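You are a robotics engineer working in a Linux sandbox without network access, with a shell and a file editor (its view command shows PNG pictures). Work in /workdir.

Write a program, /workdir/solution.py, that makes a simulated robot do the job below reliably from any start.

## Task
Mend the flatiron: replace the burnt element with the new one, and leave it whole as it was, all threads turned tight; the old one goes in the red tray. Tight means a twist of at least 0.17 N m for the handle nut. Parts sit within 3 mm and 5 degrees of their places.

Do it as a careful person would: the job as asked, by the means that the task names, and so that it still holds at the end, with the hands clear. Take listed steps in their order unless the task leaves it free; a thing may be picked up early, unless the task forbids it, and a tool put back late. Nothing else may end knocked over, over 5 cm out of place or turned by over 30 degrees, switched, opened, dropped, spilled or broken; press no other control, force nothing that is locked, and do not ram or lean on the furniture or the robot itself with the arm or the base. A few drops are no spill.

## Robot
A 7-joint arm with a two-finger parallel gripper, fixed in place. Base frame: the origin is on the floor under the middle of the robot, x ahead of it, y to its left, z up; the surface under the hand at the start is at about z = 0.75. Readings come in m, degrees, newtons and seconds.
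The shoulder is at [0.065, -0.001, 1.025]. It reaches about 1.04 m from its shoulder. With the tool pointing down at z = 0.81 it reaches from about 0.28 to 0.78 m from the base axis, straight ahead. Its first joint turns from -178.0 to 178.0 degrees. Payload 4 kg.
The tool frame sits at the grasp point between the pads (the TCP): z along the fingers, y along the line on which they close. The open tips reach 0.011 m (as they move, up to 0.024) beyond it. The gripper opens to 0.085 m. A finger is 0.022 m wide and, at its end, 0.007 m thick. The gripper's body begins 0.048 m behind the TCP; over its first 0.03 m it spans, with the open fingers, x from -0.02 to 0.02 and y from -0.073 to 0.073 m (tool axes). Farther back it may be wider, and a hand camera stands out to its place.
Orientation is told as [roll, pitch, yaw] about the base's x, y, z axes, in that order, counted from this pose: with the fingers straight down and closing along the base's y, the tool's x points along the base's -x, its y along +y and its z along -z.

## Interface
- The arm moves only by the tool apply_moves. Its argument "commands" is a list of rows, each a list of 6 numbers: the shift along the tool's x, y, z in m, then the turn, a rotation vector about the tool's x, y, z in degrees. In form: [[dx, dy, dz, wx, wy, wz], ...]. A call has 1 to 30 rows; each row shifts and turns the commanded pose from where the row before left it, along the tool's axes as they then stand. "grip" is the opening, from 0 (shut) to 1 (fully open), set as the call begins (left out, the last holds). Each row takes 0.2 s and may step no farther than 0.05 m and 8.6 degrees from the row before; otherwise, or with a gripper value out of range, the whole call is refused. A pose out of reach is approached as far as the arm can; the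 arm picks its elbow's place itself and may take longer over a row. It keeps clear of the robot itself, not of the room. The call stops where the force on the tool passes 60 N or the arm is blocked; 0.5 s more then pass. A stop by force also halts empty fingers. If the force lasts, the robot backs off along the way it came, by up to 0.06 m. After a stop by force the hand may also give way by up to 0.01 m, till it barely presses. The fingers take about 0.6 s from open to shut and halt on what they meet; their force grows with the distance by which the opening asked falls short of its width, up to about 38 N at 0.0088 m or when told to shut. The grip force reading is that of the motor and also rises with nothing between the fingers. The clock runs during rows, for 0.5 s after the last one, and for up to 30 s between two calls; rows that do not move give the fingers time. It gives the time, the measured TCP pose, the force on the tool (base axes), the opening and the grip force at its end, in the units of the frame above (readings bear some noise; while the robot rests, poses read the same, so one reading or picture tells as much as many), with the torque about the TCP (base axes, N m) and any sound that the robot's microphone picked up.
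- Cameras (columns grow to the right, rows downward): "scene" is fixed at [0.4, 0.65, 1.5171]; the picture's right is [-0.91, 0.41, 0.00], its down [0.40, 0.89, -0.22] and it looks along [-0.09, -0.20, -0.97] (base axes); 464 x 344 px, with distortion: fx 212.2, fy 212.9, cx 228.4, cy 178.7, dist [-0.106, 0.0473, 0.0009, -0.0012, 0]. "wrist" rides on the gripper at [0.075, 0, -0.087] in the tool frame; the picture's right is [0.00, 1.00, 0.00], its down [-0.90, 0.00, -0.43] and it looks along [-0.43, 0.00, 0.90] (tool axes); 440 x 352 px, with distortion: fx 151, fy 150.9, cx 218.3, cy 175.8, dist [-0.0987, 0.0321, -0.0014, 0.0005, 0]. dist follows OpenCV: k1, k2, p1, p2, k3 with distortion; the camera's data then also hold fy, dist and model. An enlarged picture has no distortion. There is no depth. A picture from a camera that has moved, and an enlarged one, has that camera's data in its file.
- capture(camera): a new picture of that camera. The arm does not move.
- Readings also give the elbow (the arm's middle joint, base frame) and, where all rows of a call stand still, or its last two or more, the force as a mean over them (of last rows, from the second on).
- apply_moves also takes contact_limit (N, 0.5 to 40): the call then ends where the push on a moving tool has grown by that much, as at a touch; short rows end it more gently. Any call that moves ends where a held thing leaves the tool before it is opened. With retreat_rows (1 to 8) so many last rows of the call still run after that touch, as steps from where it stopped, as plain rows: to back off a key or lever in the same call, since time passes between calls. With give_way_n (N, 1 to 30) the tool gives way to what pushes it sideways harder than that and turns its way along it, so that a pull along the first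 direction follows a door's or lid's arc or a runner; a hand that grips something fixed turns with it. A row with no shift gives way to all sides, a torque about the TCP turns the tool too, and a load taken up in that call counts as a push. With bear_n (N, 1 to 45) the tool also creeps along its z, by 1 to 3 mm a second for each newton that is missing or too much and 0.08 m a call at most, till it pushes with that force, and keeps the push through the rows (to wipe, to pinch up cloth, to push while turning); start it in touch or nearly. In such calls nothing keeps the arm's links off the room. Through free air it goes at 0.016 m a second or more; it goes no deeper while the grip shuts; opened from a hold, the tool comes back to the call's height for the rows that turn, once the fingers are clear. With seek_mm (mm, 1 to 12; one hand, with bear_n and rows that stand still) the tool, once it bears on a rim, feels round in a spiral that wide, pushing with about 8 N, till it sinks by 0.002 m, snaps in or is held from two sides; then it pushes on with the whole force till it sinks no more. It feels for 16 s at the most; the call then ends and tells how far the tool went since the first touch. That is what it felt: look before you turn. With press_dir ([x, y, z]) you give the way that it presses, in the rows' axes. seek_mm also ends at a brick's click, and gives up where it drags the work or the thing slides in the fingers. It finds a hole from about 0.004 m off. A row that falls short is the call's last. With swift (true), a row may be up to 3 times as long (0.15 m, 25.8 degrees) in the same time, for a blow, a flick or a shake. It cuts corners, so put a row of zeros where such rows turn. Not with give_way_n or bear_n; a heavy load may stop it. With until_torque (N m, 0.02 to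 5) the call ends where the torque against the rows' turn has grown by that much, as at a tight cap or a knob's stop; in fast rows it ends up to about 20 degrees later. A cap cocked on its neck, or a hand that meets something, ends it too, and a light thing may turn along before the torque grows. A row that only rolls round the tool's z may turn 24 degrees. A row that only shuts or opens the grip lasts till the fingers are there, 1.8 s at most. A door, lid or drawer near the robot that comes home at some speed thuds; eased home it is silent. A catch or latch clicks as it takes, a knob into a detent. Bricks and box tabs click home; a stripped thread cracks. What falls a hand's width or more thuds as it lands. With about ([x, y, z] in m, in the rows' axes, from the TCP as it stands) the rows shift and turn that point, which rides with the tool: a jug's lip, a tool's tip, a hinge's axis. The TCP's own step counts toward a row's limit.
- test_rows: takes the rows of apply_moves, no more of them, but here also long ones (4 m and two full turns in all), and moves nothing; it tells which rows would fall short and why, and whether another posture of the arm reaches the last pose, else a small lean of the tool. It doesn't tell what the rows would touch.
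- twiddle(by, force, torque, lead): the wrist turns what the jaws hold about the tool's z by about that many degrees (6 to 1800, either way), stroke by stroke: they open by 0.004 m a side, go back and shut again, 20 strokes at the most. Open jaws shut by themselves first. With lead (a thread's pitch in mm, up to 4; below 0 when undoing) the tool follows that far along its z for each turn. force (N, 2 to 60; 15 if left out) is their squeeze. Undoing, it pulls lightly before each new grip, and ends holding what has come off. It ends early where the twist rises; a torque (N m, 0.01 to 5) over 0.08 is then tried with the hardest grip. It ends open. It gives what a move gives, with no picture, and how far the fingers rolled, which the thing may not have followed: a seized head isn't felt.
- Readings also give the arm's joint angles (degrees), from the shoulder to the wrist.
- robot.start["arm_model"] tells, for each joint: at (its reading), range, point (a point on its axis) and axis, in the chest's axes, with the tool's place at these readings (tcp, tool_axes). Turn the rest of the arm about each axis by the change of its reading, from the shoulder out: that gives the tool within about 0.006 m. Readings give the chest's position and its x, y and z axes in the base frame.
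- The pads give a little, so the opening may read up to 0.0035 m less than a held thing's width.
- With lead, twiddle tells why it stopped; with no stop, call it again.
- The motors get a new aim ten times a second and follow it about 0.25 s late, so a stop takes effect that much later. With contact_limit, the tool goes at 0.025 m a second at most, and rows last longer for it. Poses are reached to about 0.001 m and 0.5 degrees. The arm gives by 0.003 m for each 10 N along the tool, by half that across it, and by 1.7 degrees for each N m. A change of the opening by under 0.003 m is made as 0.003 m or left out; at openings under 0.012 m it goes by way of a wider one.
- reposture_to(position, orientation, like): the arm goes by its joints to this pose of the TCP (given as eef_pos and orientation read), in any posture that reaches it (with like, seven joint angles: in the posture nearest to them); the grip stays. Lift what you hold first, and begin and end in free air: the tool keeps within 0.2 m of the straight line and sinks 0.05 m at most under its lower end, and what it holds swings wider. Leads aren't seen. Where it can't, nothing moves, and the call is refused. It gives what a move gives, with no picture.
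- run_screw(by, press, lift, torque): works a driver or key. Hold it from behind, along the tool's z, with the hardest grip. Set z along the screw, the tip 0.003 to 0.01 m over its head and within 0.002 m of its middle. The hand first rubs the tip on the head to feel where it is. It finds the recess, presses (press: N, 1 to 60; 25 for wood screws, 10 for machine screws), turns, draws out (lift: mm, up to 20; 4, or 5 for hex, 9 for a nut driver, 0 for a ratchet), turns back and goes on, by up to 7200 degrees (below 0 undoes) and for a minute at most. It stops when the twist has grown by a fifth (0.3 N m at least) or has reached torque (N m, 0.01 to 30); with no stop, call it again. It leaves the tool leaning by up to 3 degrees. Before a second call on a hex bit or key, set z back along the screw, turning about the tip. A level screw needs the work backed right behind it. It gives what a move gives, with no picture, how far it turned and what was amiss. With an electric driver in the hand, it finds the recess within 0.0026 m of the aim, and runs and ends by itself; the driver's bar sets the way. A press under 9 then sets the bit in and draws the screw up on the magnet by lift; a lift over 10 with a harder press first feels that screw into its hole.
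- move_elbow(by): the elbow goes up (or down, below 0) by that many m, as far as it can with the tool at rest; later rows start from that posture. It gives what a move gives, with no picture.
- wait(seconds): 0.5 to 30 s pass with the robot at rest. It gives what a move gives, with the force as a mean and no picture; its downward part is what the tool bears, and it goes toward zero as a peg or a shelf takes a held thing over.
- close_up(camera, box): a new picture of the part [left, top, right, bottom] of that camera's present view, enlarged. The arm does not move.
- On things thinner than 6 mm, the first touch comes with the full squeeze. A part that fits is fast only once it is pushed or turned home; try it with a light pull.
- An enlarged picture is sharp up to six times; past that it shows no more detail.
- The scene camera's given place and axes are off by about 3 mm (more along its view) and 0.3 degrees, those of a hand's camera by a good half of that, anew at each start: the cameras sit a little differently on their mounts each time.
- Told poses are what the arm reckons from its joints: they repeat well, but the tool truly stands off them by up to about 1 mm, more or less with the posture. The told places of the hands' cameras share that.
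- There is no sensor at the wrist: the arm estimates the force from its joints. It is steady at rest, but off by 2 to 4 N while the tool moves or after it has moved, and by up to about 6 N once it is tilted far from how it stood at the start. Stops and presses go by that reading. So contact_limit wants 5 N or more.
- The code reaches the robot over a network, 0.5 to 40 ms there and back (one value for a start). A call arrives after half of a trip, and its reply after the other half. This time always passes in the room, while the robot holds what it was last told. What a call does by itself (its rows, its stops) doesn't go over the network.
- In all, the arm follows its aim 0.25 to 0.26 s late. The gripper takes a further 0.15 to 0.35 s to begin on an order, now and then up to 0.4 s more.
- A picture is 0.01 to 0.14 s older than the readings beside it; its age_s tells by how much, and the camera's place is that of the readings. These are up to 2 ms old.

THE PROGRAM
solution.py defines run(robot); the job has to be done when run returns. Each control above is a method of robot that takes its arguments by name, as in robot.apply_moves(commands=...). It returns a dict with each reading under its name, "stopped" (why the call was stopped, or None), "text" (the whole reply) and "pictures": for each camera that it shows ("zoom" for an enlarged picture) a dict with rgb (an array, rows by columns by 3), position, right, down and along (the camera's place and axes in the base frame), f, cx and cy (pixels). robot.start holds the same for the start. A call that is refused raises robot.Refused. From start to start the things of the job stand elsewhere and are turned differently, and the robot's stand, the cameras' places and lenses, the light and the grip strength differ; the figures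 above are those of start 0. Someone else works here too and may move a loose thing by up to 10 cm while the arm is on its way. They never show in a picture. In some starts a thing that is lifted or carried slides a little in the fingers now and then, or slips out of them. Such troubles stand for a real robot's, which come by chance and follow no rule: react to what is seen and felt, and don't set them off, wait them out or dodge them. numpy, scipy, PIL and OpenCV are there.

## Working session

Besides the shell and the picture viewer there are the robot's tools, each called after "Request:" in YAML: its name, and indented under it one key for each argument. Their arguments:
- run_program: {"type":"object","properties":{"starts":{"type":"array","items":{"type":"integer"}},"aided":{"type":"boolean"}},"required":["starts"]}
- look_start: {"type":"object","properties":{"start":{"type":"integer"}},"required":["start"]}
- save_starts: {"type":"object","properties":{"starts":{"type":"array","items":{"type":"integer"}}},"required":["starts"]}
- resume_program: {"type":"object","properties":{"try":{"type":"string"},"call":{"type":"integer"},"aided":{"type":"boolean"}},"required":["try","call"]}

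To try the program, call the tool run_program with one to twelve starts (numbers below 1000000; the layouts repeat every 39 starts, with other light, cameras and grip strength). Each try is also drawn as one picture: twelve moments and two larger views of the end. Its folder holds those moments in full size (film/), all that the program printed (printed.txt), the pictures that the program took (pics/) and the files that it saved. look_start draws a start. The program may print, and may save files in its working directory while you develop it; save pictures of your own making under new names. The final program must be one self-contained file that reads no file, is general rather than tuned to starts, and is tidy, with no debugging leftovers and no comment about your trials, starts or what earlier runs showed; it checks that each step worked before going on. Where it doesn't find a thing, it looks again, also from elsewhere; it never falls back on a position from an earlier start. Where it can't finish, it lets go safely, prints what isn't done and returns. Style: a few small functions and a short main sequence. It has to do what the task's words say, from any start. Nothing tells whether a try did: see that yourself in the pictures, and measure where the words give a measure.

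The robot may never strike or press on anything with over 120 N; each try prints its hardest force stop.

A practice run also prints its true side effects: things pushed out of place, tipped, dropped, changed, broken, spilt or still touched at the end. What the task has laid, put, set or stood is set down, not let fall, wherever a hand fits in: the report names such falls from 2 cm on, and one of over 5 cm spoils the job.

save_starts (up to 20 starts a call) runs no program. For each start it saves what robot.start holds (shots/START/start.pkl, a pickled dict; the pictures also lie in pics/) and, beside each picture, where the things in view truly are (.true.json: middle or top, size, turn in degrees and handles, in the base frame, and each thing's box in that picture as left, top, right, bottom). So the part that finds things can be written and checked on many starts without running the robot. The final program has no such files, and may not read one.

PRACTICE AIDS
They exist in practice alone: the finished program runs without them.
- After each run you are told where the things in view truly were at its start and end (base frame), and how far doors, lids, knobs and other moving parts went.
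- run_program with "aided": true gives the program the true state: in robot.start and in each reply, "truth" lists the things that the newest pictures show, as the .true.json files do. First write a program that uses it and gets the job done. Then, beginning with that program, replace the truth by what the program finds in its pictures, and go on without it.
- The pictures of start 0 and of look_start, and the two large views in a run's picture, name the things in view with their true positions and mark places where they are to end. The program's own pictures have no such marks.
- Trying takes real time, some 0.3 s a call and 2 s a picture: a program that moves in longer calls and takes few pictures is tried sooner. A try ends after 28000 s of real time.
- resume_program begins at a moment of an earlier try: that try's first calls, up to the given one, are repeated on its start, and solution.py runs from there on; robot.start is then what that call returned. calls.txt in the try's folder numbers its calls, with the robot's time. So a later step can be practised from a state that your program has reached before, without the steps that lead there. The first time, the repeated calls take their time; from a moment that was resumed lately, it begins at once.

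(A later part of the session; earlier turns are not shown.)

```bash
cd /workdir && cat src/30_vision* src/35_search*
```

```text
# ---------------------------------------------------------------- seeing

def sample(image, uv):
    uv = np.clip(uv, -9, 9999).astype(np.float32)
    return cv2.remap(image, uv[..., 0], uv[..., 1], cv2.INTER_LINEAR, borderMode=cv2.BORDER_REPLICATE)


def slopes(image):
    return [cv2.Scharr(image, cv2.CV_32F, dx, 1 - dx, scale=1 / 32) for dx in (1, 0)]


class View:
    """A picture with its camera."""

    def __init__(self, picture, mount=np.eye(4)):
        told = np.eye(4)
        told[:3] = np.column_stack([picture[key] for key in ("right", "down", "along", "position")])
        self.camera = told @ mount
        self.focal = np.array([picture["f"], picture.get("fy", picture["f"])])
        self.centre = np.array([picture["cx"], picture["cy"]])
        self.dist = picture.get("dist", np.zeros(5))
        self.rgb = picture["rgb"].astype(np.float32)
        self.tone = cv2.GaussianBlur(16 * np.sqrt(self.rgb + 6), (0, 0), 0.7)
        self.slopes = slopes(self.tone)
        self.grain = max(0.5, float(np.median(norm(self.slopes[0], axis=2))))
        self.open, self.blockers = np.pad(np.ones(np.subtract(self.rgb.shape[:2], 4), np.float32), 2), []

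    def block(self, shape, at):
        """Notes something that stands in the way."""
        self.blockers.append((shape, at))
        for solid in shape.solids:
            corners = self.project(carried(at, np.vstack(solid.rims))).clip(-4000, 4000)
            cv2.fillConvexPoly(self.open, cv2.convexHull(np.int32(corners)), 0)

    def discounting(self, placed):
        """A copy in which known things hide what lies behind them, and their edges are no sign of another."""
        view = copy(self)
        view.open, view.blockers = self.open.copy(), self.blockers + [item for item in placed if item[0] is not TRAY]
        for shape, at in placed:
            width = int(0.006 * self.focal[0] / norm(self.camera[:3, 3] - at[:3, 3]))
            for centre in self.project(carried(at, self.edges_of(shape, at)[:, :3])):
                cv2.circle(view.open, np.int32(centre.round()).tolist(), width, 0, -1)
        return view

    def project(self, points, camera=None):
        local = carried(inv(self.camera if camera is None else camera), points)
        depth = np.maximum(local[..., 2], 1e-3)
        x, y = local[..., 0] / depth, local[..., 1] / depth
        k1, k2, p1, p2, k3 = self.dist
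        r2 = x * x + y * y
        gain = 1 + r2 * (k1 + r2 * (k2 + r2 * k3))
        bent = [x * gain + 2 * p1 * x * y + p2 * (r2 + 2 * x * x), y * gain + p1 * (r2 + 2 * y * y) + 2 * p2 * x * y]
        return np.stack(bent, -1) * self.focal + self.centre

    def shows(self, points):
        uv = self.project(points)
        clear = np.all((uv > 2) & (uv < np.array(self.rgb.shape[1::-1]) - 3), axis=-1)
        for shape, at in self.blockers:
            back = inv(at)
            clear[clear] = ~shape.hides(carried(back, points[clear]), carried(back, self.camera[:3, 3]))
        return clear

    def edges_of(self, shape, at):
        edges = shape.seen_from(carried(inv(at), self.camera[:3, 3]))
        return edges[self.shows(carried(at, edges[:, :3]))]

    def match(self, edges, at, camera, reach):
        """For each model edge: its normal, how far off a like edge lies in the picture (px), and its weight."""
        uv = self.project(carried(at, edges[:, :3]), camera)
        way = self.project(carried(at, edges[:, :3] + 1e-4 * edges[:, 3:]), camera) - uv
        normal = way[:, ::-1] * [1, -1] / (norm(way, axis=1, keepdims=True) + 1e-12)
        steps = np.arange(-np.ceil(reach) - 1, np.ceil(reach) + 1.5)
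        gx, gy = (sample(g, uv[:, None] + normal[:, None] * steps[:, None]) for g in self.slopes)
        nx, ny = normal.T[:, :, None, None].astype(np.float32)
        across, aside = norm(gx * nx + gy * ny, axis=2), norm(gy * nx - gx * ny, axis=2)
        before, here, after = across[:, :-2], across[:, 1:-1], across[:, 2:]
        peak = (here >= before) & (here > after) & (here > 2.5 * aside[:, 1:-1]) & (here > 2.5 * self.grain)
        offset = steps[1:-1] + 0.5 * (after - before) / np.maximum(2 * here - before - after, 1e-6)
        weight = peak * here / (here + 6 * self.grain)
        best = np.arange(len(uv)), np.argmax(weight * np.exp(-1.5 * (offset / reach) ** 2), axis=1)
        return normal, np.where(peak[best], offset[best], 0), weight[best]


FLAT = np.array([0.01, 0.01, 0.0007, 0.15, 0.15, 10])
SNUG = np.array([0.001, 0.001, 0.0002, 0.01, 0.01, 1])
PINCHED = np.array([0.005, 0.001, 0.005, 1, 0.7, 2])
LOOSE = np.array([0.01, 0.01, 0.01, 8, 8, 8])
MOUNTED = np.array([0.0015, 0.0015, 0.0015, 0.2, 0.2, 0.2])
FIXED = np.full(6, 1e-7)
UNITS = np.array([1e-4, 1e-4, 1e-4, 0.05, 0.05, 0.05])
CHANCE = 0.35
SEEN = 0.55
CLEARLY_SEEN = 0.75


def fit(views, shape, start, freedom=FLAT, reach=0.005, mount_freedom=FIXED):
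    """Draws a shape onto the edges in the views.

    Returns its pose, the share of its edges that the views bear out, and the
    correction of the camera's mount, as far as that is left free.
    """
    state, prior = np.zeros(12), np.r_[freedom, mount_freedom] ** -2.0
    steps = np.diag(np.r_[UNITS, UNITS])[:12 if mount_freedom is not FIXED else 6]
    for turn, shrink in enumerate((1, 1, 0.7, 0.5, 0.35, 0.25, 0.15, 0, 0)):
        at, mount = start @ nudge(state[:6]), nudge(state[6:])
        if turn in (0, 5):
            shown = [(view, view.edges_of(shape, at)) for view in views]
            shown = [(view, edges) for view, edges in shown if len(edges) > 8]
            if not shown:
                return start, 0.0, np.eye(4)
        trials = [(start @ nudge(s[:6]), nudge(s[6:])) for s in state + steps]
        normal_matrix, pull, agree = np.diag(prior), -prior * state, []
        for view, edges in shown:
            pixels = max(1.5, shrink * reach * view.focal[0] / norm(view.camera[:3, 3] - at[:3, 3]))
            normal, offset, weight = view.match(edges, at, view.camera @ mount, pixels)
            uv = view.project(carried(at, edges[:, :3]), view.camera @ mount)
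            moved = np.array([view.project(carried(a, edges[:, :3]), view.camera @ m) - uv for a, m in trials])
            rates = np.zeros((12, len(edges)))
            rates[:len(steps)] = (moved * normal).sum(2) / steps.sum(1)[:, None]
            agree.append((weight > 0) & (abs(offset) < 1.2))
            weight = weight / (1 + (2 * offset / pixels) ** 2) / 4
            normal_matrix += (rates * weight) @ rates.T
            pull += (rates * weight) @ offset
        state += np.linalg.solve(normal_matrix, pull)
    return start @ nudge(state[:6]), float(np.concatenate(agree).mean()), nudge(state[6:])


def evidence(views, shape, at):
    """By how many edges the views bear a pose out beyond chance; none if those all run one way."""
    total = np.zeros((2, 2))
    for view in views:
        edges = view.edges_of(shape, at)
        if len(edges):
            _, offset, weight = view.match(edges, at, view.camera, 1.5)
            ways = edges[:, 3:] @ at[:2, :3].T
            total += (ways.T * (((weight > 0) & (abs(offset) < 1.2)) - CHANCE)) @ ways
    return total.trace() * (np.linalg.eigvalsh(total)[0] > 4)


def best_fit(view, shape, start, other_starts, freedom):
    """The pose and share from one start or, where these leave a doubt, clearly better ones from another."""
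    first = fit([view], shape, start, freedom)[:2]
    if first[1] > CLEARLY_SEEN:
        return first
    other = max((fit([view], shape, at, freedom)[:2] for at in other_starts), key=lambda found: found[1])
    return other if other[1] > first[1] + 0.05 else first


CELL = 0.004
LEVEL = 0.0125


class Grid:
    """A square of level cells about a place."""

    def __init__(self, at, span):
        self.span, self.shape = span, (int(2 * span / CELL),) * 2
        self.corner = at[:2, 3] - span

    def points(self, z):
        i, j = np.indices(self.shape)
        return np.dstack([self.corner[0] + i * CELL, self.corner[1] + j * CELL, np.full(self.shape, z)])

    def cells(self, points):
        cells = np.clip(((points[..., :2] - self.corner) / CELL).round().astype(int), 0, self.shape[0] - 1)
        return cells[..., 0], cells[..., 1]

    def cover(self, outlines, margin=0.0):
        """The cells within margin of any of the convex outlines."""
        inside = np.zeros(self.shape, np.uint8)
        for outline in outlines:
            cv2.fillConvexPoly(inside, cv2.convexHull(np.int32(self.cells(outline)[::-1]).T), 1)
        return clearance(inside == 0) <= margin

    def laid_out(self, view, z):
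        """A picture as it falls on the cells at a height, and how much it counts at each."""
        points, eye = self.points(z), view.camera[:3, 3]
        blur = 0.3 * CELL * view.focal[0] / (eye[2] - z)
        uv = view.project(points)
        steep = (eye[2] - z) / norm(points - eye, axis=2)
        return sample(cv2.GaussianBlur(view.tone, (0, 0), blur), uv), steep ** 6 * (sample(view.open, uv) > 0.99)


def clearance(mask):
    """How far each cell lies inside the mask."""
    return CELL * cv2.distanceTransform(mask.astype(np.uint8), cv2.DIST_L2, cv2.DIST_MASK_PRECISE)


def edge_field(views, grid, z):
    """The edges at a height, as complex numbers at twice the angle of their normals."""
    field, count = 0, 1e-6
    for view in views:
        image, weight = grid.laid_out(view, z)
        gy, gx = slopes(image)
        edge = ((gx + 1j * gy) ** 2).sum(2)
        field, count = field + weight * edge / (abs(edge) + 40), count + weight
    return ndimage.gaussian_filter(field / count, 0.7).astype(np.complex64)


def likely_poses(views, shape, grid, attitudes, lifts):
    """Where the edges in the views look most like the shape, in one of the attitudes, so many steps over the table."""
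    field = cache(lambda level: fft.fft2(edge_field(views, grid, TABLE + LEVEL * level)))
    found = []
    for attitude in attitudes:
        attitude = raised(attitude, -shape.lowest(attitude))
        edges = shape.seen_from(9 * attitude[2, :3])
        points, ways = carried(attitude, edges[:, :3]), edges[:, 3:] @ attitude[:2, :3].T
        ways = ways @ [1, 1j] * np.sqrt((ways @ inv(ways.T @ ways) * ways).sum(1) / (ways ** 2 + 1e-9).sum(1))
        levels, layer = np.unique((points[:, 2] / LEVEL).round(), return_inverse=True)
        fields = np.array([[field(level + lift) for level in levels] for lift in lifts])
        best, best_yaw = np.zeros((2, len(lifts), *grid.shape), np.float32)
        for yaw in range(0, 360, 8):
            turn, stamps = np.exp(1j * np.radians(yaw)), np.zeros(fields.shape[1:], np.complex64)
            spots = (turn * (points[:, :2] @ [1, 1j]) / CELL).round()
            np.add.at(stamps, (layer, spots.real.astype(int), spots.imag.astype(int)), -(turn * ways) ** 2)
            likeness = fft.ifft2((fields * fft.fft2(stamps).conj()).sum(1)).real
            best_yaw[likeness > best], best = yaw, np.maximum(best, likeness)
        best[best < ndimage.maximum_filter(best, (1, 9, 9))] = 0
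        peaks = zip(*np.unravel_index(np.argsort(-best, axis=None)[:30], best.shape))
        found += [(best[k, i, j], pose(*grid.corner + CELL * np.array([i, j]), TABLE + LEVEL * lifts[k],
                                       best_yaw[k, i, j]) @ attitude) for k, i, j in peaks]
    return [at for _, at in sorted(found, key=lambda peak: -peak[0])]
```

```bash
cd /workdir && cat src/37_table* src/40_arm*
```

```text
HAND_BALLS = np.array([[0, 0, 0.02], [-0.075, 0, 0.087], [0, 0, 0.1], [0, 0, 0.2]])
HAND_RADII = np.array([0.06, 0.035, 0.06, 0.05])
KNUCKLES = np.array(list(product((-0.015, 0.015), np.linspace(-0.04, 0.04, 6), [0])))


def roughness(image):
    return norm(np.dstack(slopes(image - cv2.GaussianBlur(image, (0, 0), 2))), axis=2)


class Table:
    """A map of the table top, and of the room beside whatever else stands on it."""

    def __init__(self, views, middle, placed):
        self.grid = grid = Grid(middle, 0.64)
        rough, tint, count = 0, 0, 1e-6
        for view in views:
            for shape, at in placed:
                view.block(shape, at)
            image, weight = grid.laid_out(view, TABLE)
            weight = weight * (clearance(weight > 0) > 2 * CELL)
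            rough = rough + weight * roughness(image)
            tint, count = tint + weight * np.log(image[..., 0] / image[..., 2]), count + weight
        outlines = [carried(at, shape.outline) for shape, at in placed]
        smooth = (ndimage.gaussian_filter(rough / count, 0.6) < 2.2) & (count > 0.01)
        tint = ndimage.median_filter(tint / count, 5)
        tint -= np.median(tint[smooth & grid.cover(outlines, 0.05)])
        patches, number = ndimage.label(clearance(smooth & (abs(tint) < 0.024)) > 2 * CELL)
        alike = abs(ndimage.median(tint, patches, np.arange(number + 1))) < 0.013
        alike &= np.bincount(patches.ravel()) * CELL ** 2 > 0.003
        bare = clearance(~alike[patches] | (patches == 0)) <= 2 * CELL
        points = grid.points(TABLE)[..., :2]
        sides = ConvexHull(points[bare | grid.cover(outlines)])
        beyond = points @ sides.equations[:, :2].T + sides.equations[:, 2] > 0
        lengths = norm(np.diff(sides.points[sides.simplices], axis=1), axis=(1, 2))
        front = np.argmax(lengths * (sides.equations[:, 2] > 0))
        self.top = (bare | grid.cover(outlines, 0.03)) & ~beyond.any(2)
        self.open = clearance(clearance(~self.top & ~beyond[..., front]) <= 3 * CELL) > 3 * CELL
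        self.room = clearance(self.open) - clearance(~self.open)

    def still_bare(self, view, outline):
        """Tells whether a view shows only the top within an outline; what else it shows goes on the map."""
        image, weight = self.grid.laid_out(view, TABLE)
        rough = (roughness(image) > 8) & self.grid.cover([outline]) & (clearance(weight > 0) > 4 * CELL)
        if rough.sum() < 8:
            return True
        self.top &= clearance(~rough) > 0.02
        return False

    def crowding(self, hands, load=()):
        """How far the hand and the outline of its load come too near to other things, summed over the poses."""
        points = np.vstack([HAND_BALLS, *load])
        needed = np.r_[HAND_RADII, np.zeros(len(load))] + 0.02
        room = self.room[self.grid.cells(np.array([carried(hand, points) for hand in hands]))]
        return (needed - room).max(1).clip(0).sum()

    def best_place(self, hands, outline, taken, tall, cost, yaws=range(0, 360, 10)):
        """The cheapest pose for an outline on the bare top, with room for the hand's poses; None if there is none."""
        outline = np.vstack([outline.mean(0) + share * (outline - outline.mean(0)) for share in (1, 0.6, 0.2)])
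        space = clearance(self.top & ~self.grid.cover(taken))
        room = np.minimum(self.room, clearance(~self.grid.cover(tall)))
        spots = self.grid.points(TABLE)[::2, ::2][space[::2, ::2] > 0.015]
        best, lowest = None, np.inf
        for yaw in yaws:
            beside = space[self.grid.cells(spots[:, None] + carried(pose(yaw=yaw), outline))].min(1)
            price = np.where(beside < CELL, np.inf, cost(spots, yaw) + 300 * (0.035 - beside).clip(0) ** 2)
            for hand in pose(yaw=yaw) @ np.array(hands):
                above = room[self.grid.cells(spots[:, None] + carried(hand, HAND_BALLS))] - HAND_RADII
                price += 300 * (0.04 - above.min(1)).clip(0) ** 2 + strain(hand, spots)
            if price.min() < lowest:
                best, lowest = pose(*spots[price.argmin()], yaw), price.min()
        return best


# ---------------------------------------------------------------- the arm
# The hand's pose is told upright: z points up the fingers and x away from the camera.

UPRIGHT = np.diag([-1.0, 1.0, -1.0, 1.0])
SHOULDER = np.array([0.06, 0.0, 1.025])
WRIST = 0.3095
REACH = 0.722
FULL_OPENING = 0.085


def bearing(at):
    return np.degrees(np.arctan2(*(at[:2, 3] - SHOULDER[:2])[::-1]))


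def radius(at):
    return norm(at[:2, 3] - SHOULDER[:2])


def twist(at):
    """How far the wrist is turned from the middle of its range."""
    return wrap(180 - bearing(at) + yaw_of(at))


def facing(at, turned=0.0):
    """The upright pose at a place that has the wrist turned so far."""
    return pose(*at[:3, 3], bearing(at) - 180 + turned)


def polar(degrees, out, z):
    return pose(*SHOULDER[:2], 0, degrees) @ pose(out, 0, z, 180)


def strain(hand, shifts=0.0):
    """How awkward a pose of the hand is for the arm, or the pose after each of some shifts."""
    out = hand[:3, 3] + shifts - SHOULDER
    reach = norm(out + WRIST * hand[:3, 2], axis=-1)
    turned = abs(wrap(180 - np.degrees(np.arctan2(out[..., 1], out[..., 0])) + yaw_of(hand)))
    beyond = np.max([reach - REACH, 0.34 - reach, 0.33 - norm(out[..., :2], axis=-1), (turned - 160) / 500], axis=0)
    return 0.0005 * turned + 10 * (abs(reach - 0.53) - 0.135).clip(0) + 500 * beyond.clip(0)


def leaned(at):
    """The pose, leaning as much as it takes to have the wrist within reach."""
    axis = np.cross(at[:3, 3] - SHOULDER, at[:3, 2])
    axis = at[:3, :3].T @ axis / norm(axis)
    for degrees in np.arange(0, 30, 0.25):
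        leaning = at @ nudge(np.r_[0, 0, 0, axis * degrees])
        if norm(leaning[:3, 3] + WRIST * leaning[:3, 2] - SHOULDER) <= REACH:
            break
    return leaning


def between(a, b, step=0.04, pivot=np.eye(4), via=None):
    """Poses from a to b that keep the wrist within its range.

    The pivot goes straight; with via it goes by that place and does its turning there.
    """
    first, last = (np.r_[(at @ pivot)[:3, 3], twist(at) + wrap(twist(at @ pivot) - twist(at)),
                         six_of(pose(yaw=-yaw_of(at)) @ at)[3:]] for at in (a, b))
    stations = [first, last] if via is None else [first, np.r_[via, first[2:]], np.r_[via, last[2:]], last]
    poses = []
    for start, end in zip(stations, stations[1:]):
        turn = abs(end[3] - start[3] + wrap(bearing(pose(*end[:3])) - bearing(pose(*start[:3]))))
        count = int(np.ceil(max(norm(end[:3] - start[:3]) / step, np.hypot(turn, norm(end[4:] - start[4:])) / 7.8, 1)))
        poses += [facing(pose(*s[:3]), s[3]) @ nudge(np.r_[0, 0, 0, s[4:]]) @ inv(pivot)
                  for s in np.linspace(start, end, count + 1)[1:]]
    return poses


class Arm:
    """The robot, with an estimate of the pose it was last told: the joints stick a little short of that."""

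    def __init__(self, robot):
        self.robot, self.reading = robot, robot.start
        self.aim = self.hand
        self.lens = robot.start["pictures"]["wrist"]
        self.to_camera = inv(self.hand) @ View(self.lens).camera
        self.mount = np.eye(4)

    @property
    def hand(self):
        at = pose(*self.reading["eef_pos"])
        at[:3, :3] = Rotation.from_euler("xyz", self.reading["orientation"], degrees=True).as_matrix()
        return at

    @property
    def opening(self):
        return self.reading["opening"]

    @property
    def torque(self):
        return self.reading["wrist_torque"][2]

    def take_note(self, reading, path):
        """Keeps the reply to a move along a path; tells whether the hand got to its end."""
        self.reading, self.aim = reading, path[-1]
        hand, stopped = self.hand, reading["stopped"]
        if stopped:
            line = [a @ nudge(six_of(inv(a) @ b) * k / 20) for a, b in zip(path, path[1:]) for k in range(21)]
            self.aim = min(line, key=lambda at: apart(at, hand)) if "row's line" in stopped else hand
        arrived = apart(self.aim, hand) < 0.012
        self.aim = self.aim @ nudge(six_of(inv(self.aim) @ hand) * (0.15 if arrived else 1))
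        if stopped and "asked" not in stopped:
            raise Mishap("the arm " + stopped.split(";")[0])
        return arrived and not stopped

    def rows(self, steps, **options):
        """Runs steps given as poses in the hand's frame; tells whether all of them ran."""
        rows = []
        for step in steps:
            six = six_of(step).round(8)
            count = int(np.ceil(max(norm(six[:3]) / 0.049, norm(six[3:]) / (8.5 if six[:5].any() else 23.9), 1)))
            rows += [inv(nudge(six * k / count)) @ nudge(six * (k + 1) / count) for k in range(count)]
        for first in range(0, len(rows), 30):
            batch = rows[first:first + 30]
            commands = [six_of(UPRIGHT @ row @ UPRIGHT).round(7).tolist() for row in batch]
            path = list(accumulate(batch, np.matmul, initial=self.aim))
            if not self.take_note(self.robot.apply_moves(commands=commands, **options), path):
                return False
        return True

    def follow(self, poses, **options):
        poses = [self.aim] + [leaned(at) for at in poses]
        return self.rows([inv(a) @ b for a, b in zip(poses, poses[1:])], **options)

    def go(self, goal, step=0.04, **options):
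        return self.follow(between(self.aim, goal, step), **options)

    def swing(self, goal):
        """Goes through free air to a pose and has the elbow up there."""
        angles = Rotation.from_matrix(goal[:3, :3]).as_euler("xyz", degrees=True)
        try:
            reading = self.robot.reposture_to(position=goal[:3, 3].tolist(), orientation=angles.tolist(),
                                              like=[float(bearing(goal)), 30, 0, 70, 0, 80, float(twist(goal))])
        except self.robot.Refused:
            return self.go(goal)
        return self.take_note(reading, [self.aim, goal])

    def fingers(self, opening):
        self.rows([pose()], grip=min(1.0, opening / FULL_OPENING))

    def roll(self, degrees):
        self.rows([pose(yaw=step) for step in np.diff(np.linspace(0, degrees, 2 + abs(degrees) // 23))])

    def feel(self, goal, limit=6, step=0.002):
        """Goes slowly toward a pose; tells whether it got there without meeting anything."""
        return self.go(goal, step, contact_limit=limit)

    def look(self, points):
        """A picture from the hand, enlarged to the points."""
        uv = View(self.lens).project(points, self.hand @ self.to_camera)
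        size = np.array(self.lens["rgb"].shape[1::-1])
        half = size / 2 * np.clip(((np.ptp(uv, axis=0) + 16) / size).max(), 0.25, 1)
        middle = np.clip((uv.min(0) + uv.max(0)) / 2, half, size - half)
        return self.picture(np.r_[middle - half, middle + half])

    def picture(self, box):
        reply = self.robot.close_up(camera="wrist", box=[int(round(edge)) for edge in box])
        view = View(reply["pictures"]["zoom"], self.mount)
        view.hand = view.camera @ inv(self.to_camera @ self.mount)
        view.block(hand_shape(self.opening), view.hand)
        return view
```

```bash
cd /workdir && cat src/50_bench*
```

```text
# ---------------------------------------------------------------- knowing where things are

OVER_IRON = TABLE + 0.118
LOOK_HEIGHT = TABLE + 0.16
OVER_ALL = TABLE + 0.28
SURVEY_HEIGHT = TABLE + 0.4
JAW_ROOM = 0.016
SHIFTS = [pose(x, y) for x, y in product((-0.008, 0, 0.008), repeat=2)]
SLIDES = [nudge(np.r_[x, 0, z, 0, pitch, 0])
          for x, z, pitch in product((-0.007, 0, 0.007), (-0.007, 0, 0.007), range(-16, 17, 4))]


def overhead(thing, turned=0):
    """For a thing's place, the hand pose that has the camera over it."""
    return lambda at: at @ thing.middle @ pose(yaw=turned) @ pose(0.04)


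def lies_level(at):
    return tilt_of(at) < 1 and at[2, 3] < TABLE + TRAY_FLOOR + 0.001


class Bench:
    """Which parts are on the iron, where the other things lie, and what the hand holds."""

    def __init__(self, robot):
        self.arm = Arm(robot)
        self.stack = [burnt, plate, hood, handle] + nuts
        self.places, self.table = {}, None
        self.held, self.grip, self.hold, self.failed = None, None, None, []

    def shape_of(self, thing):
        if thing is not iron:
            return thing.shape
        return joined([(SOLE, pose())] + [(part.shape, part.seat) for part in self.stack])

    def place_of(self, thing):
        return self.places[iron] @ thing.seat if thing in self.stack else self.places[thing]

    def outlines(self, things):
        return [carried(self.places[thing], thing.shape.corners) for thing in things]

    def over_seat(self, thing, at):
        return thing is not iron and gap(at, self.places[iron] @ thing.seat) < 0.02

    def in_tray(self, thing, at):
        if thing is tray or tray not in self.places:
            return False
        return np.all(abs(carried(inv(self.places[tray]) @ at, thing.shape.corners)[:, :2]) < TRAY.corners.max(0)[:2])

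    def note_place(self, thing, at, level=False):
        """Notes a thing's pose, squarely on the table or in the tray if it is about so or known to be level."""
        before, floor = self.places.get(thing, at), TABLE + TRAY_FLOOR * self.in_tray(thing, at)
        at = min((at @ pose(yaw=turn) for turn in thing.turns), key=lambda turned: -turned[:3, 0] @ before[:3, 0])
        axis = np.cross([0, 0, 1], at[2, :3])
        square = at @ nudge(np.r_[0, 0, 0, axis / (norm(axis) + 1e-9) * ((tilt_of(at) + 45) % 90 - 45)])
        square = raised(square, floor - thing.shape.lowest(square))
        off = norm(carried(square - at, thing.shape.corners), axis=1).max()
        self.places[thing] = square if level or off < 0.003 else at

    def best_grip(self, thing):
        """The grip on a loose thing that is clear of all else, about upright and least in need of regripping."""
        at = self.places[thing]
        others = np.vstack([carried(place, self.shape_of(other).edges[:, :3])
                            for other, place in self.places.items() if other is not thing])
        top = Grid(at, 0.2).points(TABLE).reshape(-1, 3)

        def price(option):
            turn, grip = option
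            hand, opening = at @ pose(yaw=turn) @ grip.hand, min(FULL_OPENING, grip.width + JAW_ROOM)
            regrips = (grip is not thing.grips[0]) + round(tilt_of(grip.hand)) // 90
            return (regrips + (tilt_of(hand) / 40) ** 3 + 3 * abs(hand[2, 1]) + abs(turn) / 500 + strain(hand) / 3
                    + 200 * max(0, intrusion(carried(inv(hand), others), opening) + 0.006)
                    + 200 * max(0, intrusion(carried(inv(hand), top), opening)) + 5 * self.table.crowding([hand])
                    + sum(max(0, 1.5 - 15 * apart(hand, failed)) for failed in self.failed))
        turn, grip = min(product(thing.turns, thing.grips), key=price)
        self.places[thing] = at @ pose(yaw=turn)
        return grip

    def grips_it(self):
        return self.held is not None and abs(self.arm.opening - self.grip.width) < 0.004

    def carry_height(self, hand):
        """The height at which a hand that is turned so keeps its load over the iron."""
        if self.held is None:
            return LOOK_HEIGHT
        return hand[2, 3] + (TABLE + 0.003 if self.held is iron else OVER_IRON) - self.held.shape.lowest(hand @ self.hold)

    def route(self, goal):
        """A level way to a pose that keeps hand and load off whatever else stands on the table."""
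        start = at_height(self.arm.aim, max(self.arm.aim[2, 3], goal[2, 3]))
        end = at_height(goal, start[2, 3])
        load = carried(self.hold, self.held.shape.outline) if self.held else ()
        pivot = pose(*load.mean(0)[:2]) if self.held else pose()
        ways = [between(start, end, pivot=pivot)]
        if start[2, 3] < OVER_ALL - 0.01 and self.table.crowding(ways[0], load) > 0.03:
            spots = self.table.grid.points(0)[::12, ::12, :2][self.table.top[::12, ::12]]
            detour = norm(spots - start[:2, 3], axis=1) + norm(spots - end[:2, 3], axis=1) - gap(start, end)
            near = (detour < 0.25) & (abs(norm(spots - SHOULDER[:2], axis=1) - 0.51) < 0.12)
            ways += [between(start, end, pivot=pivot, via=spot) for spot in spots[near]]
            ways.sort(key=lambda way: self.table.crowding(way, load) + 0.005 * len(way))
        return between(self.arm.aim, start) + ways[0] + between(end, goal)

    def travel(self, goal, **options):
        """Goes to a pose, or to as far above it as clears the iron."""
        if not self.arm.follow(self.route(at_height(goal, max(goal[2, 3], self.carry_height(goal)))), **options):
            raise Mishap("the arm was held up on its way")

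    def aside(self, place):
        """The hand pose beside a place for the load from which the load doesn't hide it."""
        goal = overhead(self.held, yaw_of(self.held.grip))(place)
        if self.held in nuts:
            return goal
        load = carried(self.hold, self.held.shape.outline)
        return min((goal @ pose(0, side * 0.13) for side in (-1, 1)),
                   key=lambda at: 10 * self.table.crowding([at], load) + gap(at, self.arm.aim)
                   + 10 * max(0, radius(at) - 0.68) + abs(twist(at) - twist(goal)) / 300)

    def with_load(self, view):
        if self.held:
            view.block(self.held.shape, view.hand @ self.hold)
        return view

    def look_at(self, shape, at):
        return self.with_load(self.arm.look(carried(at, shape.corners)))

    def overviews(self, near):
        """Ever more views of the table from above, ever farther to both sides."""
        arm, views = self.arm, []
        rows, columns = arm.lens["rgb"].shape[:2]
        for offsets in ((-32, 0, 32), (-16, 16), (-64, 64)):
            for degrees in sorted(bearing(near) + np.array(offsets), reverse=bool(bearing(arm.aim) > bearing(near))):
                move = arm.go if self.held else arm.swing
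                arm.go(at_height(arm.aim, SURVEY_HEIGHT))
                move(polar(degrees, np.clip(radius(near) - 0.1, 0.36, 0.55), SURVEY_HEIGHT) @ tipped(0, 10))
                views.append(self.with_load(arm.picture([columns * 0.16, 0, columns * 0.84, rows * 0.68])))
            yield views

    def search(self, thing, views, grid, fallen=False):
        """The poses in which the views show a thing, the best first."""
        shape, starts = self.shape_of(thing), [self.places[thing]] if fallen else []
        attitudes, lifts, freedom = (thing.attitudes, (0, 1, 3, 5, 7), LOOSE) if fallen else ([pose()], [0], FLAT)
        views = [view.discounting([(self.shape_of(other), at) for other, at in self.places.items() if other is not thing])
                 for view in views]
        for at in likely_poses(views, shape, grid, attitudes, lifts):
            if len(starts) < (40 if fallen else 6) and sum(gap(at, other) < 0.02 for other in starts) < 10:
                starts.append(at)

        def tried(start):
            at, score, _ = fit(views, shape, fit(views, shape, start, freedom, reach=0.008)[0], freedom)
            return evidence(views, shape, at) * (score > (CHANCE if fallen else SEEN)), at
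        found = sorted(map(tried, starts), key=lambda entry: -entry[0])
        if fallen:
            found += [tried(at @ thing.middle @ tipped(180) @ inv(thing.middle)) for _, at in found[:3]]
        return [at for weight, at in sorted(found, key=lambda entry: -entry[0])
                if weight > 0 and shape.lowest(at) > TABLE - 0.02 * grid.span]

    def guesses(self, thing, fallen=False):
        """Where a lost thing may be, going by ever more views from above."""
        for views in self.overviews(self.places[iron]):
            grid, tried = Grid(self.places[thing], 0.32 if len(views) < 4 else 0.48), []
            for at in self.search(thing, views, grid, fallen):
                if len(tried) < 3 and all(gap(at, other) > 0.04 for other in tried):
                    tried.append(at)
                    yield at

    def glance(self, thing, at):
        """Looks for a thing from where the hand is; gives the view if it lies level at about that place."""
        shape = self.shape_of(thing)
        view = self.look_at(shape, at)
        seen, score = best_fit(view, shape, at, [at @ shift for shift in SHIFTS], FLAT)
        if score < SEEN:
            return None
        if thing is iron and not set(nuts) <= set(self.stack):
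            for part in self.stack:
                view.block(part.shape, seen @ part.seat)
            seen = fit([view], PINS, seen, SNUG, reach=0.0015)[0]
        self.note_place(thing, seen, level=True)
        return view

    def locate(self, thing, stand):
        """Finds the iron or the tray exactly, from the hand pose that stand gives for its place."""
        for at in chain([self.places[thing]], self.guesses(thing)):
            self.travel(stand(at))
            view = self.glance(thing, at)
            if view:
                return view
        raise Mishap(f"can't find the {thing.name}")

    def examine(self, part, at):
        """Looks at a place from three sides; tells whether the part lies about there, in whatever attitude."""
        for _ in range(2):
            middle, views = facing(at_height(at @ part.middle, TABLE)), []
            for x, y in ((0, -0.12), (0.1, 0), (0, 0.12)):
                self.travel(at_height(middle @ pose(x + max(0, radius(middle) - 0.62), y), OVER_ALL))
                views.append(self.arm.look(carried(middle, disc(0, 0.12, 0.03))))
            found = self.search(part, views, Grid(middle, 0.18), fallen=True)
            if not found:
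                return False
            at = found[0]
            if gap(at @ part.middle, middle) < 0.06:
                self.note_place(part, at)
                return True
        return False

    def find(self, part):
        """Finds a loose part exactly, also one that has fallen or was moved."""
        at = self.places[part]
        if lies_level(at):
            self.travel(overhead(part, yaw_of(part.grip))(at))
            if self.glance(part, at):
                return
        if not any(self.examine(part, guess) for guess in chain([at], self.guesses(part, fallen=True))):
            raise Mishap(f"can't find the {part.name}")

    def sees_seated(self, part):
        """Tells whether a part that isn't yet counted to the stack sits on top of it."""
        shape, at = joined([(self.shape_of(iron), pose()), (part.shape, part.seat)]), self.places[iron]
        self.travel(overhead(iron, yaw_of(part.grip))(at))
        view = self.look_at(shape, at)
        seen = best_fit(view, shape, at, [at @ shift for shift in SHIFTS], FLAT)[0]
        return fit([view], part.shape, seen @ part.seat, SNUG, reach=0.002)[1] > 0.5

    def check_hold(self):
        """Sees how the thing sits in the fingers; tells whether it could be made out."""
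        if not self.grips_it():
            raise Mishap(f"the {self.held.name} isn't in the fingers")
        view = self.arm.look(carried(self.arm.hand @ self.hold, self.held.shape.corners))
        slid = [view.hand @ slide @ self.hold for slide in SLIDES]
        seen, score = best_fit(view, self.held.shape, view.hand @ self.hold, slid, PINCHED)
        if score > SEEN:
            self.hold = inv(view.hand) @ seen
        return score > SEEN


def survey(bench):
    """Finds the iron, the new element and the tray, and maps the table."""
    ahead = polar(bearing(bench.arm.hand), 0.5, TABLE)
    scene = View(bench.arm.robot.start["pictures"]["scene"])
    near = (bench.search(iron, [scene], Grid(ahead, 0.8)) + [ahead])[0]
    for views in bench.overviews(near):
        found = {thing: bench.search(thing, views, Grid(near, 0.64)) for thing in (iron, fresh, tray)}
        if all(found.values()):
            for thing, poses in found.items():
                bench.note_place(thing, poses[0], level=True)
            placed = [(bench.shape_of(thing), at) for thing, at in bench.places.items()]
            bench.table = Table(views, bench.places[iron], placed)
            return
    raise Mishap("can't find the " + " or the ".join(thing.name for thing in found if not found[thing]))


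def calibrate(bench):
    """Learns from three views of the iron how the hand's camera truly sits."""
    for _ in range(3):
        views = [bench.locate(iron, overhead(iron, turned)) for turned in (-75, 0, 75)]
        _, score, mount = fit(views, bench.shape_of(iron), bench.places[iron], mount_freedom=MOUNTED)
        if score > SEEN + 0.1:
            bench.arm.mount = mount
            return
    raise Mishap("the pictures of the iron don't agree")
```

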